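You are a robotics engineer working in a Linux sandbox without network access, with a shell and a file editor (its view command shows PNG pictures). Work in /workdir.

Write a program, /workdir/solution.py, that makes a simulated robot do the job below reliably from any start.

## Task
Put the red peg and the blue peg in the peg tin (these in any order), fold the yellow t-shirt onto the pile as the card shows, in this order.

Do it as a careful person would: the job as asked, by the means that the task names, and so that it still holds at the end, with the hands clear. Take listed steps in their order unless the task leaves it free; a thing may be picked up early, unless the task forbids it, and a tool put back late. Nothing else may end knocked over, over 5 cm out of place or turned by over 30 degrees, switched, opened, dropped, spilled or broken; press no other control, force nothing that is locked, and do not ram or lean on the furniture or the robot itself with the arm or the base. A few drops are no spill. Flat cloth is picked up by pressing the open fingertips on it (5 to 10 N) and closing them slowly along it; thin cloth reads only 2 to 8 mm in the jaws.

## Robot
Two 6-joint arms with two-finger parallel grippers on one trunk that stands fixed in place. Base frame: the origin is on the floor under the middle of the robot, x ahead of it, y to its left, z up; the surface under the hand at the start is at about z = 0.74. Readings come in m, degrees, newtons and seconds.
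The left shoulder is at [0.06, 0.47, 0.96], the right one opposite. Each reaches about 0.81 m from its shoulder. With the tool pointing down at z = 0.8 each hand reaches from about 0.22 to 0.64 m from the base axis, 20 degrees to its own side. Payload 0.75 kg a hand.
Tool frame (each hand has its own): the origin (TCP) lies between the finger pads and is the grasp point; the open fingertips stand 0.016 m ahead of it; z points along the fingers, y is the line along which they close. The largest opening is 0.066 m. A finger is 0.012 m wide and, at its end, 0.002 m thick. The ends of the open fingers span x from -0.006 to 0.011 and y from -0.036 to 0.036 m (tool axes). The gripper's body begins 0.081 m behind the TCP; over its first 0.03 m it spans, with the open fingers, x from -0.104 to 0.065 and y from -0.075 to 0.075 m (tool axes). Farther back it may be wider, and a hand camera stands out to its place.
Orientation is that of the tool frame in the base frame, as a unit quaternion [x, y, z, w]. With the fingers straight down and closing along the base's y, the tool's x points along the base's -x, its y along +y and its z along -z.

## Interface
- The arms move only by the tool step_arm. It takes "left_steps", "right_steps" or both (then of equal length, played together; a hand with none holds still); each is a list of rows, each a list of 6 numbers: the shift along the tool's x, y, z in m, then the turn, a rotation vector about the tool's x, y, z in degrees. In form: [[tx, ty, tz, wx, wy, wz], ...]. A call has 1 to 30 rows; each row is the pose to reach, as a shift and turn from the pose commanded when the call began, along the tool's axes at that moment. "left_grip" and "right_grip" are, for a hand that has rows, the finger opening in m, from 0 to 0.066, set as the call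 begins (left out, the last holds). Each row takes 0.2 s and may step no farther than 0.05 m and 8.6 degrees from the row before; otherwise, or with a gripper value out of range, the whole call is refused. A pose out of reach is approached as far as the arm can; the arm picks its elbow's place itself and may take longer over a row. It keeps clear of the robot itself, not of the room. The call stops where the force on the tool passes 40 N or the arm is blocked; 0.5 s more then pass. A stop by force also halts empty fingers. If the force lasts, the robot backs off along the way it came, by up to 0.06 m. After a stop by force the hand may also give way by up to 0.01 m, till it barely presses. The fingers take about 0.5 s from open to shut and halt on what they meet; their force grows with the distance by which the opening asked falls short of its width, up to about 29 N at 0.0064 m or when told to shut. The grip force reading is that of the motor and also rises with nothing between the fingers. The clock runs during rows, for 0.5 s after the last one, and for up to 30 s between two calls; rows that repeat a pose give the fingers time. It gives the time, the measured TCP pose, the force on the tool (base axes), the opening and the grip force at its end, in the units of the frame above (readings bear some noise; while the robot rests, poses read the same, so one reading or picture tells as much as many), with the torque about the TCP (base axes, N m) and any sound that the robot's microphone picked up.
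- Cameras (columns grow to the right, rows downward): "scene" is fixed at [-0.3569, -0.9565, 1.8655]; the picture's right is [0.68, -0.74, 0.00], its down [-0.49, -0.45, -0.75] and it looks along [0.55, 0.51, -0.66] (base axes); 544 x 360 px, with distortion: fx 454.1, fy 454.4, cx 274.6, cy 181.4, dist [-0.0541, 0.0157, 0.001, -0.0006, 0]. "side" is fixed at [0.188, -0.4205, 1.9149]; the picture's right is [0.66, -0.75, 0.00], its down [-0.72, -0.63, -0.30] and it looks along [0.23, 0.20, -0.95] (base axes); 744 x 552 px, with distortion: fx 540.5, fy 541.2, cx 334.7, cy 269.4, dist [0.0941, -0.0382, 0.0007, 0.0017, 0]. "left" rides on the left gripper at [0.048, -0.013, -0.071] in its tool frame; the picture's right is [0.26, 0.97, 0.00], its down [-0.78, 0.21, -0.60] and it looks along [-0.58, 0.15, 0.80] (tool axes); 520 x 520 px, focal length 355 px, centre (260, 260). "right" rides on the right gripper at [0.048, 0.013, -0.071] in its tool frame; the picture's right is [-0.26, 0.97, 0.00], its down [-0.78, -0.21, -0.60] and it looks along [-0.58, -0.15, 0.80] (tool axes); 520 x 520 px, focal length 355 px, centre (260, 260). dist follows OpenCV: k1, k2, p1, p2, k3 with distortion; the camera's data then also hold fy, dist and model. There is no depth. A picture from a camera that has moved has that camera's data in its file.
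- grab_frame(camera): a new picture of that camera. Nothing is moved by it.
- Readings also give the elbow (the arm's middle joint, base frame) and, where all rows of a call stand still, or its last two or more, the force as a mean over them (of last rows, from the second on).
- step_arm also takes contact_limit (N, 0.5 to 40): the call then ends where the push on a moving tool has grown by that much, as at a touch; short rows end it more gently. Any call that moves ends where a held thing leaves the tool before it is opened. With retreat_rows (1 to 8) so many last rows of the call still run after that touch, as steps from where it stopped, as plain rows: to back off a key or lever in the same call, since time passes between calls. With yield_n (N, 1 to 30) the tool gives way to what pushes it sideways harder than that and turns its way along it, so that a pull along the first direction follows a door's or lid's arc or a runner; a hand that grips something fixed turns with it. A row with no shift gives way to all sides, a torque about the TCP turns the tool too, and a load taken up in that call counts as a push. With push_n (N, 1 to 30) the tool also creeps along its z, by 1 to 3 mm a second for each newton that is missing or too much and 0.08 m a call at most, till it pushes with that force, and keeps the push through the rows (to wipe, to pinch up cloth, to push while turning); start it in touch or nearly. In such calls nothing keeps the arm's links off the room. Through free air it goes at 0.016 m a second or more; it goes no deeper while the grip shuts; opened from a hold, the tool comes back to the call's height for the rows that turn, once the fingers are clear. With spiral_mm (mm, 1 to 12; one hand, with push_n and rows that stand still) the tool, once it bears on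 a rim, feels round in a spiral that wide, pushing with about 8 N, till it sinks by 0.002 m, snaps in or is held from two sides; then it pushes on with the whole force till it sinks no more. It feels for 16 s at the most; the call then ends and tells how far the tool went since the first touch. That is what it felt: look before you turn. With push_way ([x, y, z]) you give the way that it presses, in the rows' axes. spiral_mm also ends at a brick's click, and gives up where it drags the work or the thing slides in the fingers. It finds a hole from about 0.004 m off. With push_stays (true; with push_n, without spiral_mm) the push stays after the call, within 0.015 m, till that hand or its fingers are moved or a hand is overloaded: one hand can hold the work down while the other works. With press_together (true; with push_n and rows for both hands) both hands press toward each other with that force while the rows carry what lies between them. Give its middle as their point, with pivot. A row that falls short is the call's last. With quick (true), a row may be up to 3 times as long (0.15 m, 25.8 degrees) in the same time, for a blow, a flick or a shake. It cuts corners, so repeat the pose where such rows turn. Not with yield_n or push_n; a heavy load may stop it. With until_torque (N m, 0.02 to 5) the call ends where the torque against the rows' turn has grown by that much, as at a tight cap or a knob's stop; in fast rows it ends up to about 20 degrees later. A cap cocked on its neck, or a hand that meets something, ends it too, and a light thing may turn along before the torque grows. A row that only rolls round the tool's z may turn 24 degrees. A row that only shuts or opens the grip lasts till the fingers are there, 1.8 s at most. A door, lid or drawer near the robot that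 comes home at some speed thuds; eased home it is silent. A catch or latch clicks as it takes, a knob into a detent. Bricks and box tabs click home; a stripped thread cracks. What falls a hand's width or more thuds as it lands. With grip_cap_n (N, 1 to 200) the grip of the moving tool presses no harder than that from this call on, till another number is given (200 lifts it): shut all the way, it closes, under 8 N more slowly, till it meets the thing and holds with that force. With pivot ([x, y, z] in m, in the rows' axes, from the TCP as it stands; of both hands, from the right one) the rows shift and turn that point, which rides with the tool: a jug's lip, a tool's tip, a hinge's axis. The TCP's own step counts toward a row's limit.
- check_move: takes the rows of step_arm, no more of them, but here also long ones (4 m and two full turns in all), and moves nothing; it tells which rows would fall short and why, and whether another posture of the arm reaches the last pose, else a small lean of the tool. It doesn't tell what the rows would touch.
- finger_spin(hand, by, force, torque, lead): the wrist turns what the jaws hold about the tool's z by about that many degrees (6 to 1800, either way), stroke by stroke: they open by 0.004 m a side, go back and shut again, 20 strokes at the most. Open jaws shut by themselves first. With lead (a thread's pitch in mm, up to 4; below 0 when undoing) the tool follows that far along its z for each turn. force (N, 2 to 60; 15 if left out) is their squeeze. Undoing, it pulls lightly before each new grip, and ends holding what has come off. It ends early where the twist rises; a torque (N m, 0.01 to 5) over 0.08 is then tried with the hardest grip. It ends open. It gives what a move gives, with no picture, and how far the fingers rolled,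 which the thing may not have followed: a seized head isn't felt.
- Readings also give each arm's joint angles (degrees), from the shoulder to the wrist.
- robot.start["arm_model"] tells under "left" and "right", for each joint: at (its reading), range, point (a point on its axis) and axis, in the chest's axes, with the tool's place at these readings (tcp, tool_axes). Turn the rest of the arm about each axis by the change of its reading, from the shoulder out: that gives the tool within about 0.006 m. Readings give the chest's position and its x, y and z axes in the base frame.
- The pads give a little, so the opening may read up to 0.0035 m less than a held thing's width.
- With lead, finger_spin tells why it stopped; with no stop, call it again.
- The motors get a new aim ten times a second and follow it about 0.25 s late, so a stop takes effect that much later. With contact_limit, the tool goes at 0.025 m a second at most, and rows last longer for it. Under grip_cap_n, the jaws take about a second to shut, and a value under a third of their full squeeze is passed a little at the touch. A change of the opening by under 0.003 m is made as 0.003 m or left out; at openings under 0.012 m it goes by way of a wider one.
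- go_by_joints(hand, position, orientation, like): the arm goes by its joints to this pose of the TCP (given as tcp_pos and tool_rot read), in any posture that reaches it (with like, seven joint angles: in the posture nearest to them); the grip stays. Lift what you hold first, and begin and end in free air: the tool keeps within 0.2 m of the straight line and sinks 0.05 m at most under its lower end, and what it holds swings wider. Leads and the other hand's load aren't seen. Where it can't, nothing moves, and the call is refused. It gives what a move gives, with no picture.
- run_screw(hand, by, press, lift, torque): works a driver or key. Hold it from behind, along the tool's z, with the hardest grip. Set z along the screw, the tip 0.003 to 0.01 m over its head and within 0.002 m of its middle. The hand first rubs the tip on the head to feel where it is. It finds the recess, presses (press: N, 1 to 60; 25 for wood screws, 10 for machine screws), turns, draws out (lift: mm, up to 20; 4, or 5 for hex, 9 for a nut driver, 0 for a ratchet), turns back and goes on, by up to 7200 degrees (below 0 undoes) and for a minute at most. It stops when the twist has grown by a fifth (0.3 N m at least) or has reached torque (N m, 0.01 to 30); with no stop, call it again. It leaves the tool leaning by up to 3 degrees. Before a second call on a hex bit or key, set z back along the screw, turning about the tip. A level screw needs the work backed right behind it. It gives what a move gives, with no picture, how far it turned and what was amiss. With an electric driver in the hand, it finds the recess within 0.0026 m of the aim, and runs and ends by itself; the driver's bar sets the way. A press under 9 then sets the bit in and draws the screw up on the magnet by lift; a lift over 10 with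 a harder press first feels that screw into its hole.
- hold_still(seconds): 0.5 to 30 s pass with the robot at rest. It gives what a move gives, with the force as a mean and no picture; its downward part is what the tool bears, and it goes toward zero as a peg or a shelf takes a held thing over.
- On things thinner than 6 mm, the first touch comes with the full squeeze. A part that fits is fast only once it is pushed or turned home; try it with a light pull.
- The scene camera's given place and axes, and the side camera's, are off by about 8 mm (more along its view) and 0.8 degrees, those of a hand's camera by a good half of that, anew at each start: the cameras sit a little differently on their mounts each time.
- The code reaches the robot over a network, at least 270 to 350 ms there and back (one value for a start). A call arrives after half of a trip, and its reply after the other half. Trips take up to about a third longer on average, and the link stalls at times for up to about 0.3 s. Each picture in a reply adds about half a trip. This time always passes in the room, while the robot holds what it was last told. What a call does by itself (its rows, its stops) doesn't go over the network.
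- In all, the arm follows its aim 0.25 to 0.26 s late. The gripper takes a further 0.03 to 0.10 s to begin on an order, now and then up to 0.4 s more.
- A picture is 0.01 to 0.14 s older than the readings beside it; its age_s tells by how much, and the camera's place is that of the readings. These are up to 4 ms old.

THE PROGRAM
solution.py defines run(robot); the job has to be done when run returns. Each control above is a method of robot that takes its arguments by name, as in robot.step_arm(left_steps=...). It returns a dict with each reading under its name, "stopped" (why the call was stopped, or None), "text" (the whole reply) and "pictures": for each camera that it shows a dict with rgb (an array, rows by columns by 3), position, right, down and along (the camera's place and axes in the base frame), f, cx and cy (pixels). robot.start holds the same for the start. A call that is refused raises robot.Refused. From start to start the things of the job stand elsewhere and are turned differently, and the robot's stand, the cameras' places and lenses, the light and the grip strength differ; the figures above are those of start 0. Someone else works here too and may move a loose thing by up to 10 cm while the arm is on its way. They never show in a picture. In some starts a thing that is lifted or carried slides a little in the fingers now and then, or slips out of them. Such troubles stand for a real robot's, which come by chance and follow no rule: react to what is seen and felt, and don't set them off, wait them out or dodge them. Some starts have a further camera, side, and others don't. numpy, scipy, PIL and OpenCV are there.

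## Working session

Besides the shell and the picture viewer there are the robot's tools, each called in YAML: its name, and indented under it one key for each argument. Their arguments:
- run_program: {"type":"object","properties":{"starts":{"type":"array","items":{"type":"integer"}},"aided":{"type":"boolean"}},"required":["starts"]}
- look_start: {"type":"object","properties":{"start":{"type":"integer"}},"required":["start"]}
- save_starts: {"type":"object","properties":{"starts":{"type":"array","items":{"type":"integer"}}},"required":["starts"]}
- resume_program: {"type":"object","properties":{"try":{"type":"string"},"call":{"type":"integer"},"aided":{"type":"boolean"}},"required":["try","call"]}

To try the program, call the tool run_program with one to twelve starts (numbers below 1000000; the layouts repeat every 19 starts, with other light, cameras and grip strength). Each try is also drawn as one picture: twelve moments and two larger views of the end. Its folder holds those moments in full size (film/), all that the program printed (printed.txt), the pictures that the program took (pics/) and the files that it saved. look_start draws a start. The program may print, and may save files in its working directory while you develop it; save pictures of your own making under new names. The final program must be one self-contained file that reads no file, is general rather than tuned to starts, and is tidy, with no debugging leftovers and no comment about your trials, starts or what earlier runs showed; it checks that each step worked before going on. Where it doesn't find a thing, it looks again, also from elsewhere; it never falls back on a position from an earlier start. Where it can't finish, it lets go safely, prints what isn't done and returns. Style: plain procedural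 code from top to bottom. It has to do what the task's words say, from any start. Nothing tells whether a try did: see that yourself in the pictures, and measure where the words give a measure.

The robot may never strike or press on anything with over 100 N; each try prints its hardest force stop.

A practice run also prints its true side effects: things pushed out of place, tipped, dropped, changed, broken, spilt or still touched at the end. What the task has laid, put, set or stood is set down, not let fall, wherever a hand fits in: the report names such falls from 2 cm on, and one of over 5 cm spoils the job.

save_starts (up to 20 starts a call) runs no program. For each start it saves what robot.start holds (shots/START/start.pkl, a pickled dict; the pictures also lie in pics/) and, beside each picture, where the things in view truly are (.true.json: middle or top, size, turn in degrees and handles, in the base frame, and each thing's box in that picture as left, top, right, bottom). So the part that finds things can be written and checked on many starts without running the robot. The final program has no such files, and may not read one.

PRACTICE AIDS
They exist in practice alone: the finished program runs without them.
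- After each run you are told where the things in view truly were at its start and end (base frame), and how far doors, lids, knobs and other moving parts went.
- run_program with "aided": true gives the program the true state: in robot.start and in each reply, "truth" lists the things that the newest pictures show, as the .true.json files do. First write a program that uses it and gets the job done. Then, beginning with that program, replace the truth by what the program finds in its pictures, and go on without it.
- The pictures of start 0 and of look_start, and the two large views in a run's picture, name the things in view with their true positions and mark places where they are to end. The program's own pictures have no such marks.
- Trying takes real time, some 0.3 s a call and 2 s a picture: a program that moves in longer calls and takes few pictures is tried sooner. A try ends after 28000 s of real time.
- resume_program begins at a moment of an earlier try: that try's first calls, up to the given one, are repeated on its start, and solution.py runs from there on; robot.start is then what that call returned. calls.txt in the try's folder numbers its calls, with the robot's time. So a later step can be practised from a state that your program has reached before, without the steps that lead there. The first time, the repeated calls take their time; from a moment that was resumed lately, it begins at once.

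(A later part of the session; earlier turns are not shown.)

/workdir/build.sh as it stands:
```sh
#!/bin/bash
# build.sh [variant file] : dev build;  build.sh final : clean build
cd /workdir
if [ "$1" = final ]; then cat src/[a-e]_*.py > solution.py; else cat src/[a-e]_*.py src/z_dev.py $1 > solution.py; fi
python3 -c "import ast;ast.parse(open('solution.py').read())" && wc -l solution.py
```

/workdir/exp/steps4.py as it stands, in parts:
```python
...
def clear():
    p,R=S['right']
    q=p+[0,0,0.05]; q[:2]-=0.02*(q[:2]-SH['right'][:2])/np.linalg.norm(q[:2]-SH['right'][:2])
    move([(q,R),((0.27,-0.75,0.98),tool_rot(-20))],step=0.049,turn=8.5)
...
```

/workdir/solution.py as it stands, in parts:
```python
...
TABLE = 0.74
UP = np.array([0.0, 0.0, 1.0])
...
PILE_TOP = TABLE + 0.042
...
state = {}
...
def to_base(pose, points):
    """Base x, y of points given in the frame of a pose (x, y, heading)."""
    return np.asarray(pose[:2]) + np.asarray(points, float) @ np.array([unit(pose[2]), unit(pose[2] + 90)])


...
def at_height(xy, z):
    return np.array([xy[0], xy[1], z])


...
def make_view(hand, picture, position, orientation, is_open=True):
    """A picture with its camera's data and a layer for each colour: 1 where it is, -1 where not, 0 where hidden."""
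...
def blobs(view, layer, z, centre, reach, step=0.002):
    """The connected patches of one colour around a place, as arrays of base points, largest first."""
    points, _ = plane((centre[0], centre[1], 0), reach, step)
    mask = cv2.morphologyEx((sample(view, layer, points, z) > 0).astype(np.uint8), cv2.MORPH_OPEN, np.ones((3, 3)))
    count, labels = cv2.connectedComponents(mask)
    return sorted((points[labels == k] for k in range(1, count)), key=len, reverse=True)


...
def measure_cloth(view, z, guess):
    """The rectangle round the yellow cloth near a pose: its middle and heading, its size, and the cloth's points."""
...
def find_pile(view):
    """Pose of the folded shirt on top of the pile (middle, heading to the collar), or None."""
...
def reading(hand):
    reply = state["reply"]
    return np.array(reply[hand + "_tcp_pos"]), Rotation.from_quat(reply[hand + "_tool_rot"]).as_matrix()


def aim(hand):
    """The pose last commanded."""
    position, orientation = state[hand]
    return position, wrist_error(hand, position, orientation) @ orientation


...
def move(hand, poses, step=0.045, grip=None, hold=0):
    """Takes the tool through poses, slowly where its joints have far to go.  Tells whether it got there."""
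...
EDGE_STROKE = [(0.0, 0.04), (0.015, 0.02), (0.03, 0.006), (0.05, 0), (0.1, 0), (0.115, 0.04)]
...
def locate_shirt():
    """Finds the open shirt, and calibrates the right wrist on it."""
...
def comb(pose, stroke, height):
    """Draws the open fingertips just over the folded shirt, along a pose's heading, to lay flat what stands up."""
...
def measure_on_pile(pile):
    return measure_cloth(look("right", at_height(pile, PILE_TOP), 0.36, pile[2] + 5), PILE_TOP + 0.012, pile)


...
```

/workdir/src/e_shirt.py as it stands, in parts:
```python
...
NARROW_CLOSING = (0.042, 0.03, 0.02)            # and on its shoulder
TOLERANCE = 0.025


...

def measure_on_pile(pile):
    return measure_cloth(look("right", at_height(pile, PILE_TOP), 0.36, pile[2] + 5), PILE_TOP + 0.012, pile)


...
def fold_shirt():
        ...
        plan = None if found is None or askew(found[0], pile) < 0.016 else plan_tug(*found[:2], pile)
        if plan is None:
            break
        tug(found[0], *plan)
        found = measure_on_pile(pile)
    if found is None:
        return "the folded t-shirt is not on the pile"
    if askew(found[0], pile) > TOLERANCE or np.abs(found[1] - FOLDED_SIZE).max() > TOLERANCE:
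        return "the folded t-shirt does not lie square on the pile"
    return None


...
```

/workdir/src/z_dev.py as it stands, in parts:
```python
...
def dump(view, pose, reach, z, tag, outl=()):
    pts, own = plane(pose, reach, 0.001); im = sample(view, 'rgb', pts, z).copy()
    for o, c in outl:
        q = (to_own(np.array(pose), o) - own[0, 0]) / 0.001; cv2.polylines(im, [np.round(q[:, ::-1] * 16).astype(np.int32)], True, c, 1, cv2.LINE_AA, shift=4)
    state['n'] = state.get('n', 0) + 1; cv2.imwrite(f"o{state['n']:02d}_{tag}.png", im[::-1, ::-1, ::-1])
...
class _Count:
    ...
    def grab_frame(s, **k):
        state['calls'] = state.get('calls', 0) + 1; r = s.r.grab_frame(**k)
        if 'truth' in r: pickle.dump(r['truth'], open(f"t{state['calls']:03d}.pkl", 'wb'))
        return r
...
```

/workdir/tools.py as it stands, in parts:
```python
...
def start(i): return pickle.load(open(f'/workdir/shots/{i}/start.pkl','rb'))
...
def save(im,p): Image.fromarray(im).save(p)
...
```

View /workdir/v/a.png

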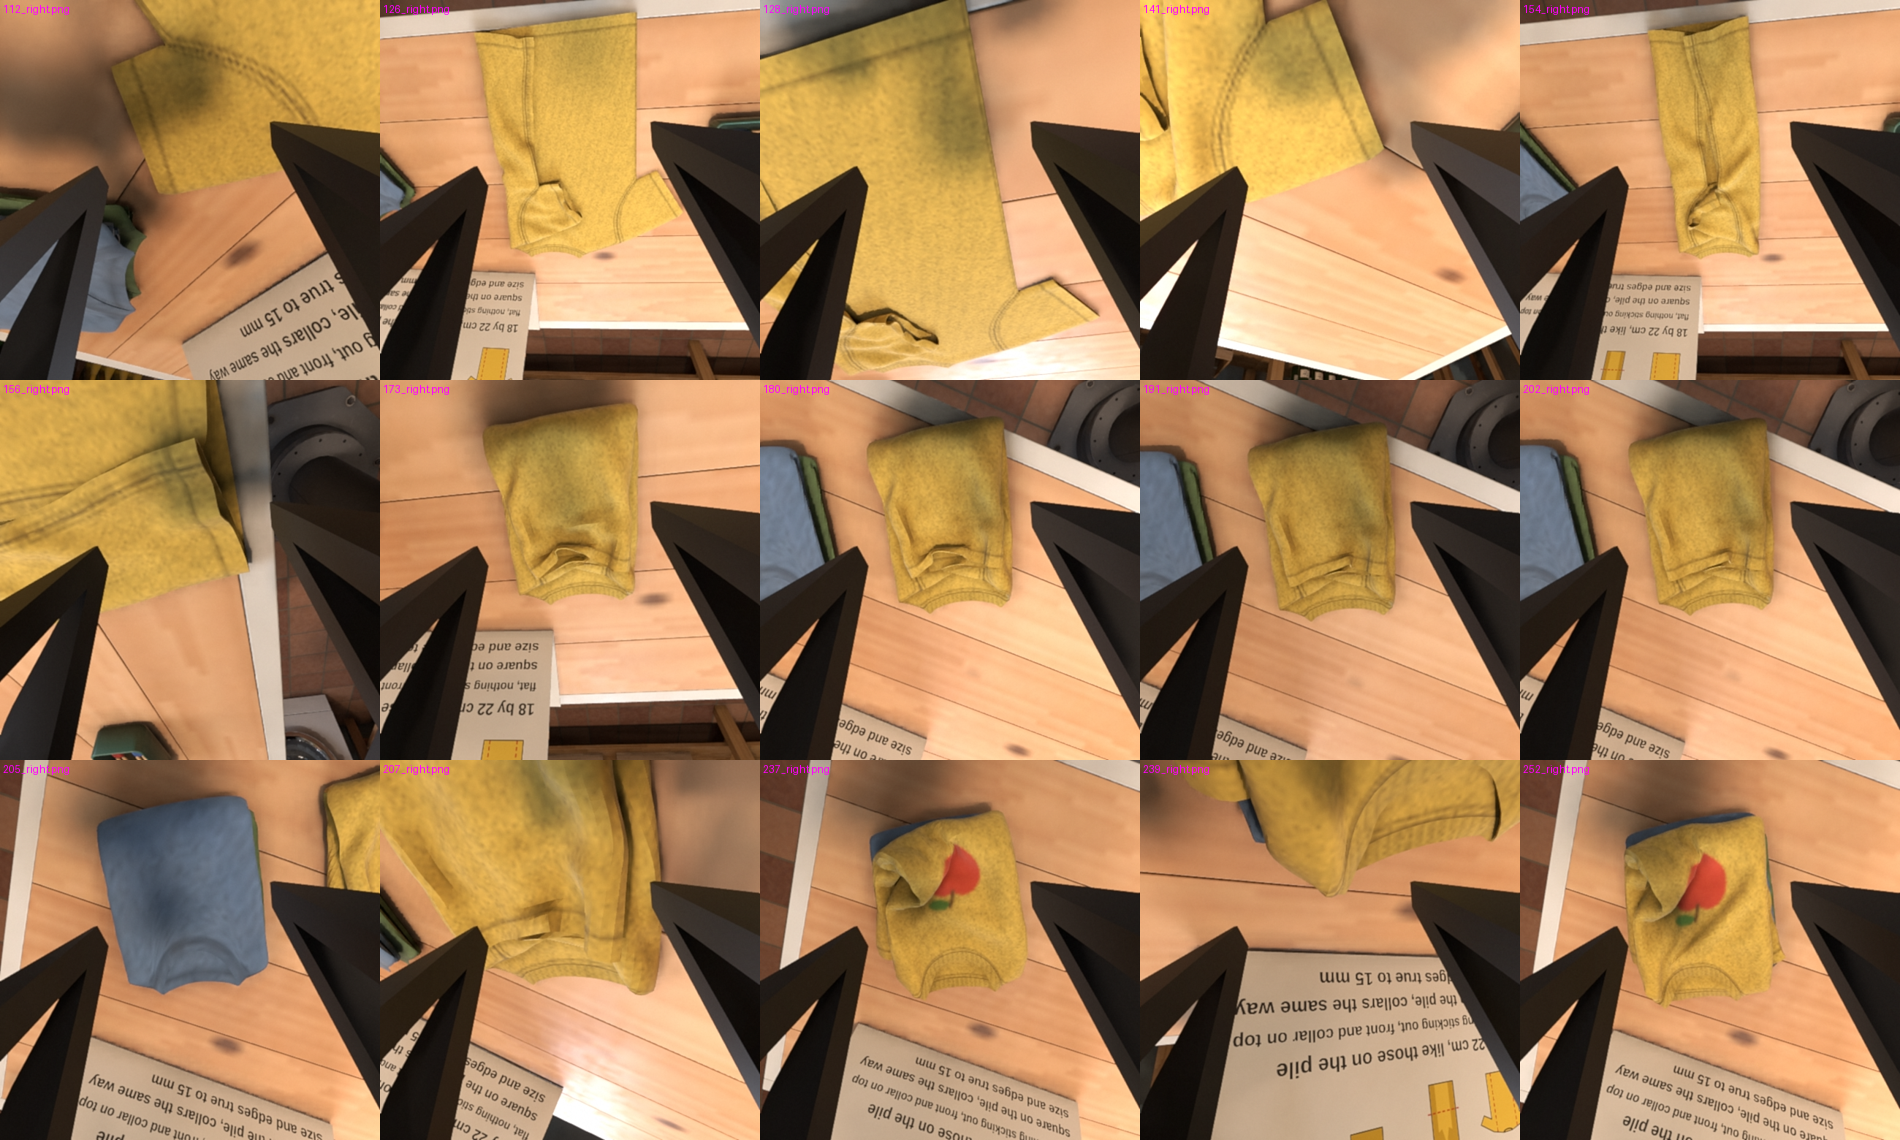

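```bash
cd /workdir; cat src/z_dev.py; python3 - <<'E'
import glob
for d in sorted(glob.glob('runs/079*')):
    L=[l.split() for l in open(d+'/calls.txt')]
    t=[float(l[1]) for l in L]; k=[l[3] for l in L]
    dt=[round(b-a,1) for a,b in zip([0]+t,t)]
    # the longest stretch without pictures near the end
    g=[i for i,x in enumerate(k) if x=='grab_frame']
    segs=[(a,b) for a,b in zip(g,g[1:]) if b-a>20]
    if segs:
        a,b=segs[-1]; print(d[-4:],a+1,dt[a+1:b])
E
ls var | tail -20
```

```text
# ---- development hooks
import os, re, time, pickle
np.set_printoptions(precision=4, suppress=True, linewidth=200)
K = int(re.search(r'start(\d+)', os.getcwd()).group(1)) if 'start' in os.getcwd() else 0
def log(*a):
    with open('log.txt', 'a') as f: print(*a, file=f)
def _short(x):
    if isinstance(x, dict): return 'view'
    if isinstance(x, (tuple, list)): return '(' + ','.join(_short(y) for y in x) + ')' if len(x) < 6 else '[..]'
    if isinstance(x, np.ndarray): return str(x.round(3)) if x.size <= 3 else '#'
    return f'{x:.4f}' if isinstance(x, float) else str(x)
def _trace(name):
    f = globals()[name]
    def g(*a, **k):
        r = f(*a, **k); log(f"{state['reply']['time']:.1f} #{state.get('calls',0)} {name}{_short(a)} -> {_short(r)}"); return r
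    globals()[name] = g
_move = move
def move(hand, poses, **k):
    r = _move(hand, poses, **k); y = state['reply']; p = reading(hand)[0]
    log(f"      mv t={y['time']:.1f} #{state.get('calls',0)} p={p} d={((p-state[hand][0])*1000).round().astype(int)} F={y[hand+'_force']} gap={gap(hand)}", '' if r else 'STOP ' + str(y['stopped']) + ' '.join(l for l in y['text'].split('\n') if 'out of reach' in l), [l for l in y['text'].split('\n') if 'sound' in l.lower() or 'heard' in l] or '')
    return r
def dump(view, pose, reach, z, tag, outl=()):
    pts, own = plane(pose, reach, 0.001); im = sample(view, 'rgb', pts, z).copy()
    for o, c in outl:
        q = (to_own(np.array(pose), o) - own[0, 0]) / 0.001; cv2.polylines(im, [np.round(q[:, ::-1] * 16).astype(np.int32)], True, c, 1, cv2.LINE_AA, shift=4)
    state['n'] = state.get('n', 0) + 1; cv2.imwrite(f"o{state['n']:02d}_{tag}.png", im[::-1, ::-1, ::-1])
_mc = measure_cloth
def measure_cloth(view, z, guess):
    r = _mc(view, z, guess)
    if r is not None:
        box = to_base(r[0], np.array([(1, 1), (1, -1), (-1, -1), (-1, 1)]) * r[1] / 2)
        if z > PILE_TOP:
            dump(view, guess, (0.17, 0.15), z, 'final', [(box, (255, 0, 0)), (to_base(guess, FOLDED), (0, 0, 255))]); log('FINAL', (to_own(guess, r[0]) * 1000).round(), round(r[0][2] - guess[2], 1), (r[1] * 1000).round(), round(len(r[2]) * 4e-6 / np.prod(r[1]), 3), 'askew', round(askew(r[0], guess) * 1000))
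        elif r[1][0] > 0.33: dump(view, r[0], (0.25, 0.15), z, 'strip', [(box, (255, 0, 0))])
        else: dump(view, r[0], (0.17, 0.15), z, 'packet', [(box, (255, 0, 0))])
    return r
_fs = find_shirt
def find_shirt(view, left_of=-1.0):
    r = _fs(view, left_of)
    if left_of > -1 and r is not None: dump(view, (*to_base(r, (0.22, 0.06)), r[2]), (0.25, 0.22), TABLE + .003, 'half', [(to_base(r, SHIRT), (255, 0, 0))])
    return r
_fsl = find_sleeve
def find_sleeve(view, shirt, side, *a):
    r = _fsl(view, shirt, side, *a)
    if a: dump(view, (*to_base(shirt, (0.3, 0.19 * side)), shirt[2]), (0.11, 0.11), TABLE + .003, 'sl' + 'RxL'[side + 1], [(to_base(shirt, SHIRT), (255, 0, 0))] + ([] if r is None else [(to_base(r, SHIRT), (0, 0, 255))]))
    return r
_cal = calibrate
def calibrate(views, *a):
    r = _cal(views, *a); log('ERR', views[0]['hand'], state[views[0]['hand'] + '_error']); return r
_cl = calibrate_left
def calibrate_left(s):
    _cl(s); log('ERR left', state['left_error'])
for _n in 'tin_stayed lower_to find_tin find_peg in_tin carry_peg calibrate gather find_shirt find_sleeve find_pile fold_corner fold_sleeve press slide measure_cloth edge_offset pinch_edge fold_hem_up turn_onto_pile plan_tug tug spread_shoulder'.split(): _trace(_n)
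_tpth = turning_path
def turning_path(*a):
    state['turn'] = a[4:]; return _tpth(*a)
_top = turn_onto_pile
def turn_onto_pile(*a):
    r = _top(*a); log('TURN', *state['turn']); return r
class _Count:
    def __init__(s, r): s.r = r; s.start = r.start; s.Refused = r.Refused
    def step_arm(s, **k): state['calls'] = state.get('calls', 0) + 1; return s.r.step_arm(**k)
    def grab_frame(s, **k):
        state['calls'] = state.get('calls', 0) + 1; r = s.r.grab_frame(**k)
        if 'truth' in r: pickle.dump(r['truth'], open(f"t{state['calls']:03d}.pkl", 'wb'))
        return r
_tp = take_picture
def take_picture(hand):
    v = _tp(hand); y = state['reply']
    pickle.dump((hand, y['pictures'][hand], reading(hand), state.get(hand + '_error', np.zeros(3)), gap(hand) > OPEN - 0.003), open(f"v{state['calls']:03d}.pkl", 'wb')); return v
_run = run
def run(robot):
    if 'variant' in globals(): variant()
    _run(_Count(robot))
1532 181 [1.3, 1.2, 1.5, 1.0, 1.5, 1.7, 1.6, 1.9, 5.3, 1.8, 1.3, 3.0, 1.2, 1.3, 1.2, 1.7, 1.4, 1.4, 1.2, 1.4, 1.2, 1.6, 1.5, 3.2]
1533 181 [1.3, 1.2, 1.6, 1.0, 1.0, 1.5, 1.6, 1.4, 5.2, 2.1, 1.2, 3.3, 1.3, 1.2, 1.2, 1.6, 1.4, 1.8, 1.3, 1.2, 1.2, 1.7, 1.5, 3.2]
1534 180 [1.2, 1.2, 1.4, 1.0, 1.1, 1.0, 1.5, 1.5, 5.0, 2.9, 1.2, 3.1, 1.3, 1.2, 1.2, 1.7, 1.4, 1.4, 1.3, 1.2, 1.2, 1.7, 1.6, 3.2]
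1535 180 [1.2, 1.4, 1.4, 1.1, 1.7, 1.7, 1.6, 2.0, 5.2, 1.8, 1.4, 3.3, 1.3, 1.3, 1.3, 1.8, 1.4, 1.5, 1.3, 1.3, 1.3, 1.8, 1.5, 3.2]
1536 180 [1.2, 1.2, 1.5, 1.1, 1.5, 1.6, 1.6, 1.6, 5.3, 1.9, 1.3, 3.0, 1.3, 1.2, 1.3, 1.7, 1.5, 1.5, 1.2, 1.3, 1.2, 1.7, 1.4, 3.4]
1537 170 [1.2, 1.2, 1.4, 1.2, 1.6, 1.5, 1.5, 1.5, 5.0, 1.8, 1.2, 3.3, 1.3, 1.3, 1.3, 1.6, 1.5, 1.4, 1.2, 1.3, 1.3, 1.7, 1.5, 3.3]
1538 187 [1.2, 1.2, 1.4, 1.5, 1.5, 1.6, 1.4, 5.2, 1.8, 1.3, 3.2, 1.2, 1.2, 1.4, 1.6, 1.4, 2.2, 1.2, 1.2, 1.2, 1.8, 1.4, 3.5]
1539 187 [1.2, 1.2, 1.5, 1.1, 1.0, 1.5, 1.6, 1.6, 1.3, 5.3, 6.6, 1.3, 3.0, 1.3, 1.2, 1.2, 1.8, 1.4, 1.5, 1.2, 1.3, 1.2, 1.8, 1.4, 3.3]
1541 182 [1.2, 1.2, 1.5, 1.0, 1.5, 1.6, 1.5, 1.4, 5.3, 2.4, 1.3, 3.0, 1.3, 1.2, 1.2, 1.7, 1.4, 1.4, 1.3, 1.2, 1.2, 1.8, 1.4, 3.2]
1542 172 [1.3, 1.3, 1.5, 1.2, 1.0, 1.3, 1.0, 1.6, 1.6, 1.5, 5.3, 6.7, 1.4, 3.4, 1.3, 1.3, 1.3, 1.7, 1.4, 2.2, 1.3, 1.2, 1.3, 1.7, 1.6, 3.2]
1543 177 [1.3, 1.3, 1.5, 1.0, 1.5, 1.6, 1.4, 5.3, 1.9, 1.2, 3.0, 1.3, 1.2, 1.3, 1.6, 1.4, 1.5, 1.4, 1.2, 1.4, 1.7, 1.4, 3.3]
so2.py
so3.py
so4.py
so5.py
so6.py
tr.py
tug.py
turn.py
v1.py
v10.py
v11.py
v12.py
v2.py
v3.py
v4.py
v5.py
v6.py
v7.py
v8.py
v9.py
```

```bash
cd /workdir; cp solution.py var/final4.py; cat > mkstate.py <<'E'
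import sys,glob,json,cv2,numpy as np,pickle
exec(open('var/final4.py').read())
A=np.array([[-0.26,0.97,0],[-0.78,-0.21,-0.60],[-0.58,-0.15,0.80]]); U,_,V=np.linalg.svd(A); A=U@V
def load(f):
    j=json.load(open(f[:-3]+'json')); j['rgb']=cv2.imread(f)[...,::-1].copy()
    R=np.array([j['right'],j['down'],j['along']]).T@A
    return make_view('right',j,np.array(j['position'])-R@[0.048,0.013,-0.071],R)
d=glob.glob(f'runs/{sys.argv[1]}*')[0]
fs=sorted(glob.glob(d+'/pics/*right.png')); it=iter(fs); load(next(it))
look=hover=lambda *a,**k: load(next(it))
locate_shirt(); locate_shirt()
rest=[load(f) for f in it]
pile=next(p for p in (find_pile(v) for v in rest[::-1] if v['position'][2]>1.0) if p is not None)
print(pile,state['right_error']); pickle.dump((dict(state),pile),open(f'/workdir/st{d[-4:]}.pkl','wb'))
E
python3 mkstate.py 079_start1542
cat > var/dg.py <<'E'
def run(robot):
    st, pile = pickle.load(open(f'/workdir/st{K}.pkl', 'rb'))
    state.update(st); state.update(robot=_Count(robot), reply=robot.start)
    state['right'] = reading('right'); state['left'] = reading('left')
    print(robot.start['text'])
    def snap():
        for c in ('side', 'right'):
            try: robot.grab_frame(camera=c)
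            except robot.Refused: robot.grab_frame(camera='scene')
    snap()
    p, o = aim('right'); move('right', [(p + UP * 0.05, o)], step=0.03); snap()
    for u in (-0.028, 0):
        comb(np.array([*to_base(pile, (u, 0)), pile[2] - 90]), EDGE_STROKE, PILE_TOP - TABLE + 0.033); snap()
    measure_on_pile(pile)
E
./build.sh var/dg.py
```

```text
[ 0.52052517 -0.67530075 28.22494498] [2.1728609  0.14992377 0.84764689]
1265 solution.py
```

resume_program:
  try: "079_start1542"
  call: 184

```text
start 1542: the program ran to its end; ended at 352 s after 23 calls; force stops 1, the hardest at 40 N; side effects: none; picture: runs/080_start1542/film.png
truly, at the start (base frame, m): red peg middle [0.315, -0.003, 0.748], turned -79.0 degrees; wash tin top [0.495, 0.07, 0.744], turned -90.0 degrees; blue peg middle [0.382, 0.029, 0.748], turned -129.0 degrees; yellow t-shirt middle [0.531, -0.28, 0.742], its own corners (two of the hem, then the upper outer ends) [[0.309, -0.458, 0.742], [0.291, -0.126, 0.742], [0.633, -0.022, 0.743], [0.659, -0.526, 0.743]], the middle of its top edge [0.734, -0.269, 0.742], 100% lying open; peg tin middle [0.495, 0.07, 0.757], turned -90.0 degrees; folded blue t-shirt middle [0.517, -0.669, 0.771], turned -63.0 degrees
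truly, at the end (base frame, m): red peg middle [0.504, 0.071, 0.752], turned -89.0 degrees; wash tin top [0.483, 0.071, 0.744], turned -89.0 degrees; blue peg middle [0.475, 0.073, 0.752], turned -90.0 degrees; yellow t-shirt middle [0.509, -0.666, 0.796], its own corners (two of the hem, then the upper outer ends) [[0.549, -0.56, 0.789], [0.584, -0.654, 0.787], [0.526, -0.592, 0.791], [0.571, -0.696, 0.799]], the middle of its top edge [0.618, -0.616, 0.783], 27% lying open; folded blue t-shirt middle [0.517, -0.669, 0.771], turned -63.0 degrees; folded green t-shirt middle [0.524, -0.664, 0.75], turned -66.0 degrees; folding card middle [0.864, -0.546, 0.873], turned -93.0 degrees
time: 321.6
left_tcp_pos: [0.339, 0.4312, 1.0589]
left_tool_rot: [0.017, 0.999, -0.041, -0.008]
left_force: [0.1, 0.0, -0.4]
left_torque: [0.02, 0.03, -0.04]
left_finger_gap: 0.0656
left_gripper_force: 0.0
left_joint angles: [4.5, -14.3, 0.0, 105.8, 4.8, 89.2, 2.4]
left_elbow: [0.0433, 0.4709, 1.2649]
right_tcp_pos: [0.5678, -0.7468, 0.8233]
right_tool_rot: [-0.25, 0.967, 0.049, 0.006]
right_force: [-16.1, 9.0, 0.8]
right_torque: [-0.04, -0.22, -0.05]
right_finger_gap: 0.0354
right_gripper_force: 0.0
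right_joint angles: [-30.1, 61.2, 0.0, 34.6, 4.5, 87.7, -59.5]
right_elbow: [0.312, -0.6162, 1.0519]
right joints allow a turn about the tool's z of: [230.0, -110.0]
chest position: [-0.0001, 0.0002, 0.9599]
chest axes: [[1.0, 0.0, 0.0], [0.0, 1.0, 0.0], [0.0, 0.0, 1.0]]
stops so far: 1, the hardest at 40 N
```

```bash
cd /workdir; cat runs/080_start1542/log.txt | cut -c1-170; python3 - <<'E'
from PIL import Image, ImageDraw
import glob
fs=sorted(glob.glob('runs/080_start1542/pics/*.png')); print(fs)
fs=[f for f in fs if 'left' not in f]
W=4;S=480
im=Image.new('RGB',(W*S,((len(fs)+W-1)//W)*400))
for i,f in enumerate(fs):
    p=Image.open(f).convert('RGB'); p.thumbnail((S,400)); ImageDraw.Draw(p).text((3,3),f.split('/')[-1],fill=(255,0,255)); im.paste(p,((i%W)*S,(i//W)*400))
im.save('v/a.png')
E
```

```text
      mv t=324.3 #1 p=[ 0.5671 -0.7468  0.8712] d=[-1  0 -2] F=[-16.0, 8.2, -1.6] gap=0.0354  
      mv t=328.9 #2 p=[ 0.4935 -0.6911  0.8629] d=[-2 -3 -8] F=[9.3, -5.0, -1.8] gap=0.0659  
      mv t=330.2 #3 p=[ 0.5036 -0.6989  0.8602] d=[-2  0  1] F=[-9.5, 4.4, 0.1] gap=0.0659  
      mv t=331.5 #4 p=[ 0.5087 -0.7158  0.8357] d=[-3 -1  0] F=[-8.6, 5.0, 0.9] gap=0.0659  
      mv t=332.8 #5 p=[ 0.5204 -0.7321  0.8317] d=[-2  0  0] F=[-11.3, 6.3, 0.1] gap=0.0659  
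      mv t=334.5 #6 p=[ 0.5452 -0.7763  0.8323] d=[0 0 2] F=[-13.3, 8.5, 0.2] gap=0.0659  
      mv t=336.0 #7 p=[ 0.5491 -0.7897  0.8704] d=[-1  0  1] F=[-15.7, 9.7, -0.9] gap=0.0659  
      mv t=339.2 #8 p=[ 0.5194 -0.6759  0.8621] d=[-1 -1 -9] F=[12.5, -4.5, -1.3] gap=0.0659  
      mv t=340.5 #9 p=[ 0.5264 -0.6875  0.8619] d=[-2 -1  2] F=[-10.4, 5.9, 0.2] gap=0.0659  
      mv t=341.8 #10 p=[ 0.5333 -0.6999  0.8355] d=[-3  1  1] F=[-10.3, 4.9, 1.4] gap=0.0659  
      mv t=343.1 #11 p=[ 0.5448 -0.7209  0.8313] d=[-2 -1  1] F=[-11.0, 6.2, 0.6] gap=0.0659  
      mv t=344.8 #12 p=[ 0.5677 -0.762   0.8301] d=[-2  0  0] F=[-14.6, 8.2, 1.2] gap=0.0659  
      mv t=346.3 #13 p=[ 0.5758 -0.7755  0.8701] d=[-1  0 -1] F=[-14.9, 9.3, -1.4] gap=0.0659  
      mv t=350.7 #14 p=[ 0.4919 -0.6628  1.0461] d=[ 2 -1 -8] F=[16.2, -5.7, 4.0] gap=0.0659  
FINAL [10.  1.] 2.5 [211. 188.] 0.874 askew 14
350.7 #15 measure_cloth(view,0.7940,[ 0.521 -0.675 28.225]) -> ([ 0.529 -0.67  30.725],[0.211 0.188],#)
['runs/080_start1542/pics/222_side.png', 'runs/080_start1542/pics/223_right.png', 'runs/080_start1542/pics/225_side.png', 'runs/080_start1542/pics/227_right.png', 'runs/080_start1542/pics/234_side.png', 'runs/080_start1542/pics/235_right.png', 'runs/080_start1542/pics/243_side.png', 'runs/080_start1542/pics/244_right.png', 'runs/080_start1542/pics/246_right.png']
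```

View /workdir/v/a.png

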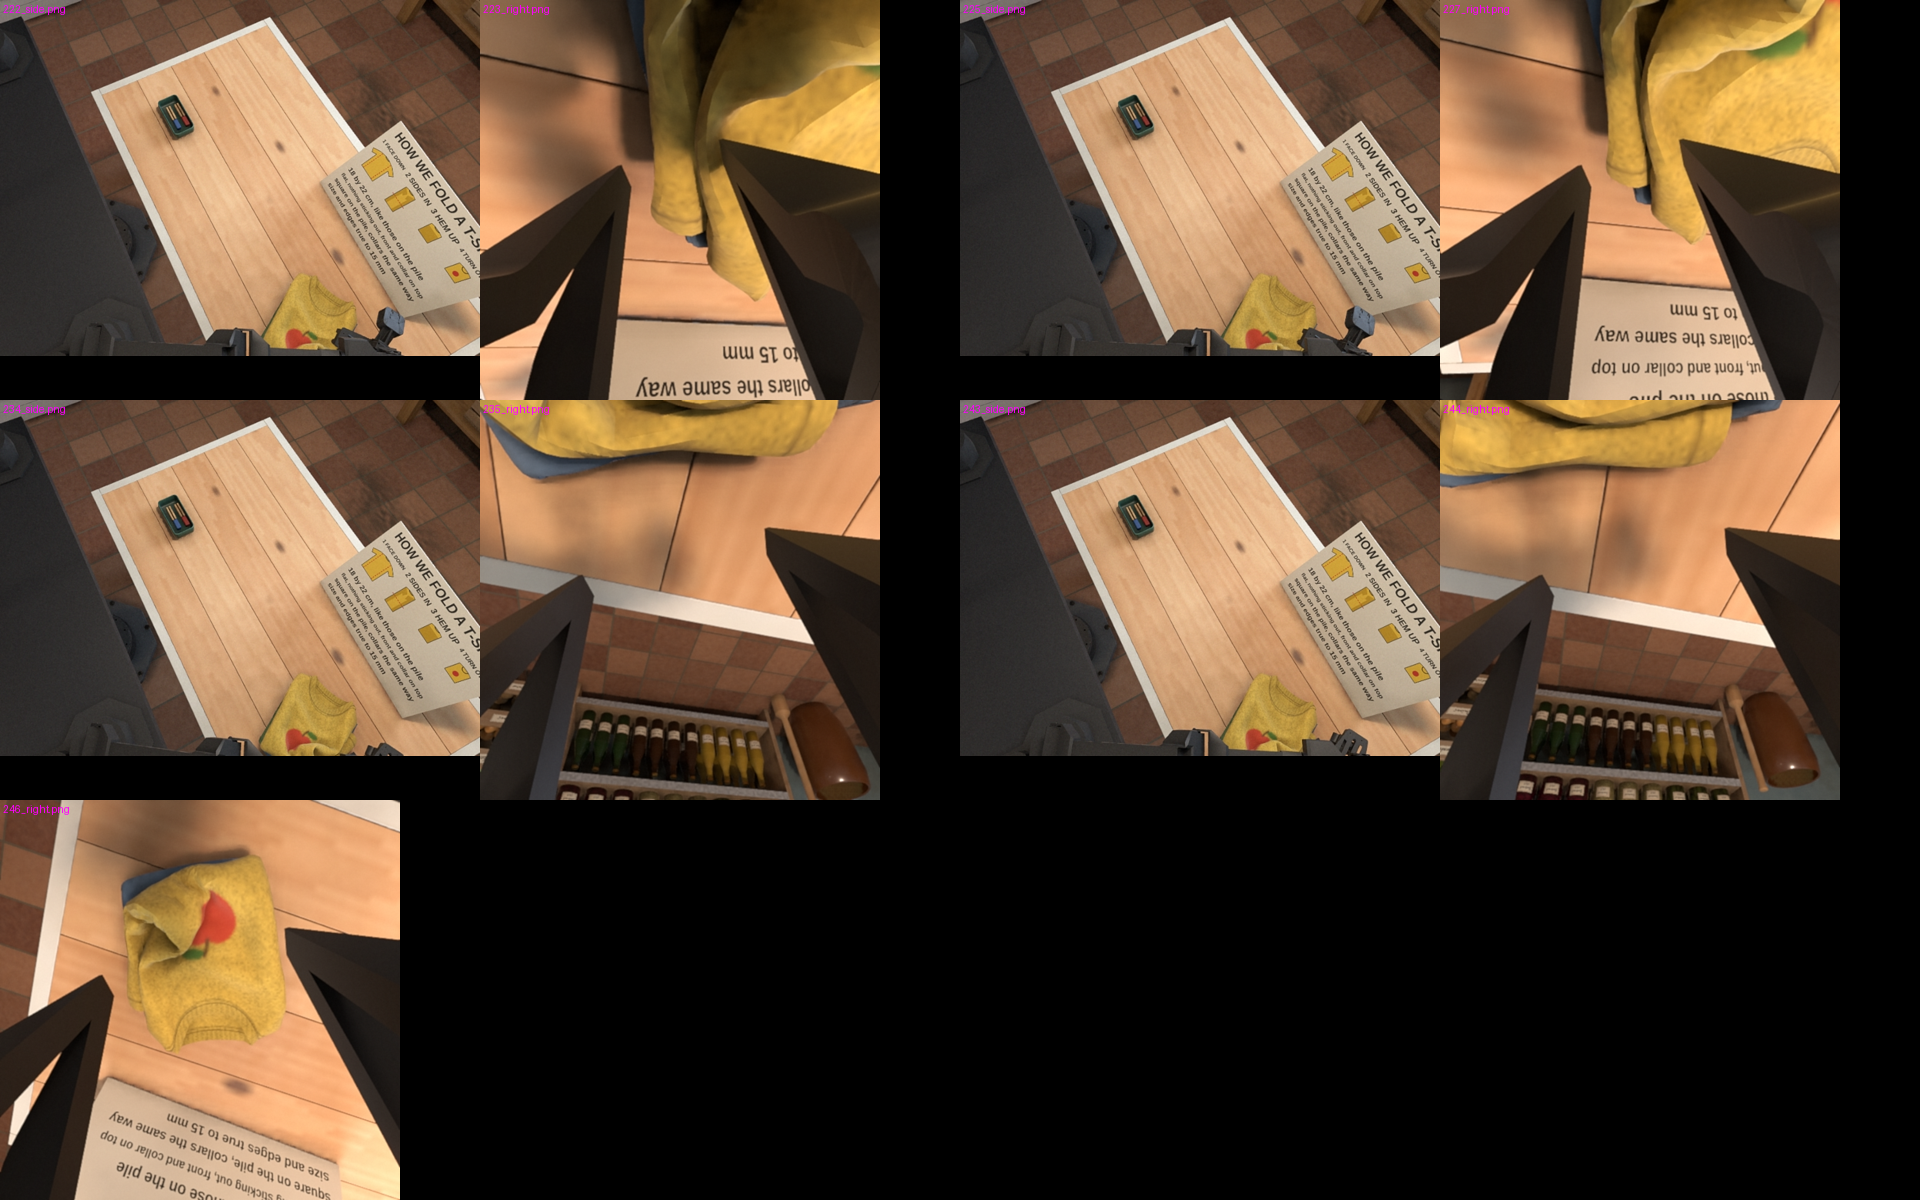

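```bash
cd /workdir; cp var/final4.py solution.py; cat > pa.py <<'E'
import sys,glob,json,cv2,numpy as np
exec(open('var/final4.py').read())
A=np.array([[-0.26,0.97,0],[-0.78,-0.21,-0.60],[-0.58,-0.15,0.80]]); U,_,V=np.linalg.svd(A); A=U@V
def load(f):
    j=json.load(open(f[:-3]+'json')); j['rgb']=cv2.imread(f)[...,::-1].copy()
    R=np.array([j['right'],j['down'],j['along']]).T@A
    return make_view('right',j,np.array(j['position'])-R@[0.048,0.013,-0.071],R)
for d in sorted(glob.glob('runs/079*')+glob.glob('runs/074*')+glob.glob('runs/071*')+glob.glob('runs/068*')):
    state.clear(); fs=sorted(glob.glob(d+'/pics/*right.png')); load(fs[0]); v=load(fs[-1])
    c=v['position']+v['axes'][2]*0.33
    b=blobs(v,'red',PILE_TOP+0.012,c,0.2)
    print(d[-4:],[len(x)*4 for x in b[:2]],end='; ')
E
time python3 pa.py
```

```text
1444 [3668]; 1445 [3756]; 1446 [3640]; 1448 [3740]; 1451 [3692]; 1452 [3500]; 1455 [3832]; 1456 [3576]; 1460 [3708]; 1461 [3820]; 1468 [3572]; 1472 [3476]; 1501 [3744]; 1502 [3900]; 1503 [3560]; 1504 [3764]; 1505 [3680]; 1506 [3792]; 1507 [3432]; 1508 [3500]; 1509 [3548]; 1510 [3656]; 1511 [3732]; 1512 [3740]; 1513 [3660]; 1514 [3596]; 1515 [3692]; 1516 [3040]; 1517 [3752]; 1518 [3824]; 1519 [3916]; 1520 [3516]; 1522 [3764]; 1525 [3728]; 1528 [3472]; 1531 [3440]; 1532 [3624]; 1533 [3272]; 1534 [3772]; 1535 [3644]; 1536 [3068]; 1537 [4340]; 1538 [4096]; 1539 [3212]; 1540 []; 1541 [3376]; 1542 [2128]; 1543 [3460]; real	0m2.733s
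user	0m2.620s
sys	0m0.151s
```

```bash
cd /workdir; python3 - <<'E'
p='src/e_shirt.py'; s=open(p).read()
s=s.replace('''def measure_on_pile(pile):
    return measure_cloth(look("right", at_height(pile, PILE_TOP), 0.36, pile[2] + 5), PILE_TOP + 0.012, pile)
''','''def over_pile(pile):
    return look("right", at_height(pile, PILE_TOP), 0.36, pile[2] + 5)


def measure_on_pile(pile):
    return measure_cloth(over_pile(pile), PILE_TOP + 0.012, pile)


def print_shows(pile):
    """Whether the print on the shirt's front lies open, as it doesn't where a corner has flipped over it."""
    patches = blobs(over_pile(pile), "red", PILE_TOP + 0.012, pile, 0.1, 0.002)
    return sum(len(patch) for patch in patches) * 0.002 ** 2 > 0.7 * PRINT_AREA
''')
s=s.replace('''TOLERANCE = 0.025
''','''PRINT_AREA = 0.0037                             # of the red print on the shirt's front
TOLERANCE = 0.025
''')
s=s.replace('''        return "the folded t-shirt does not lie square on the pile"
    return None
''','''        return "the folded t-shirt does not lie square on the pile"
    return None if print_shows(pile) else "the folded t-shirt does not lie smooth on the pile"
''')
open(p,'w').write(s)
E
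./build.sh final; diff solution.py var/final4.py; cp solution.py var/final5.py
python3 - <<'E'
import pickle,glob,json,cv2,numpy as np
exec(open('/workdir/solution.py').read())
st,pile=pickle.load(open('/workdir/st1542.pkl','rb')); state.update(st)
A=np.array([[-0.26,0.97,0],[-0.78,-0.21,-0.60],[-0.58,-0.15,0.80]]); U,_,V=np.linalg.svd(A); A=U@V
def load(f):
    j=json.load(open(f[:-3]+'json')); j['rgb']=cv2.imread(f)[...,::-1].copy()
    R=np.array([j['right'],j['down'],j['along']]).T@A
    return make_view('right',j,np.array(j['position'])-R@[0.048,0.013,-0.071],R)
look=lambda *a: load(sorted(glob.glob('/workdir/runs/079_start1542/pics/*right.png'))[-1])
print(print_shows(pile), measure_on_pile(pile)[1])
E
```

```text
1186 solution.py
699d698
< PRINT_AREA = 0.0037                             # of the red print on the shirt's front
1063,1066d1061
< def over_pile(pile):
<     return look("right", at_height(pile, PILE_TOP), 0.36, pile[2] + 5)
< 
< 
1068,1074c1063
<     return measure_cloth(over_pile(pile), PILE_TOP + 0.012, pile)
< 
< 
< def print_shows(pile):
<     """Whether the print on the shirt's front lies open, as it doesn't where a corner has flipped over it."""
<     patches = blobs(over_pile(pile), "red", PILE_TOP + 0.012, pile, 0.1, 0.002)
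<     return sum(len(patch) for patch in patches) * 0.002 ** 2 > 0.7 * PRINT_AREA
---
>     return measure_cloth(look("right", at_height(pile, PILE_TOP), 0.36, pile[2] + 5), PILE_TOP + 0.012, pile)
1155c1144
<     return None if print_shows(pile) else "the folded t-shirt does not lie smooth on the pile"
---
>     return None
False [0.21031567 0.18078976]
```

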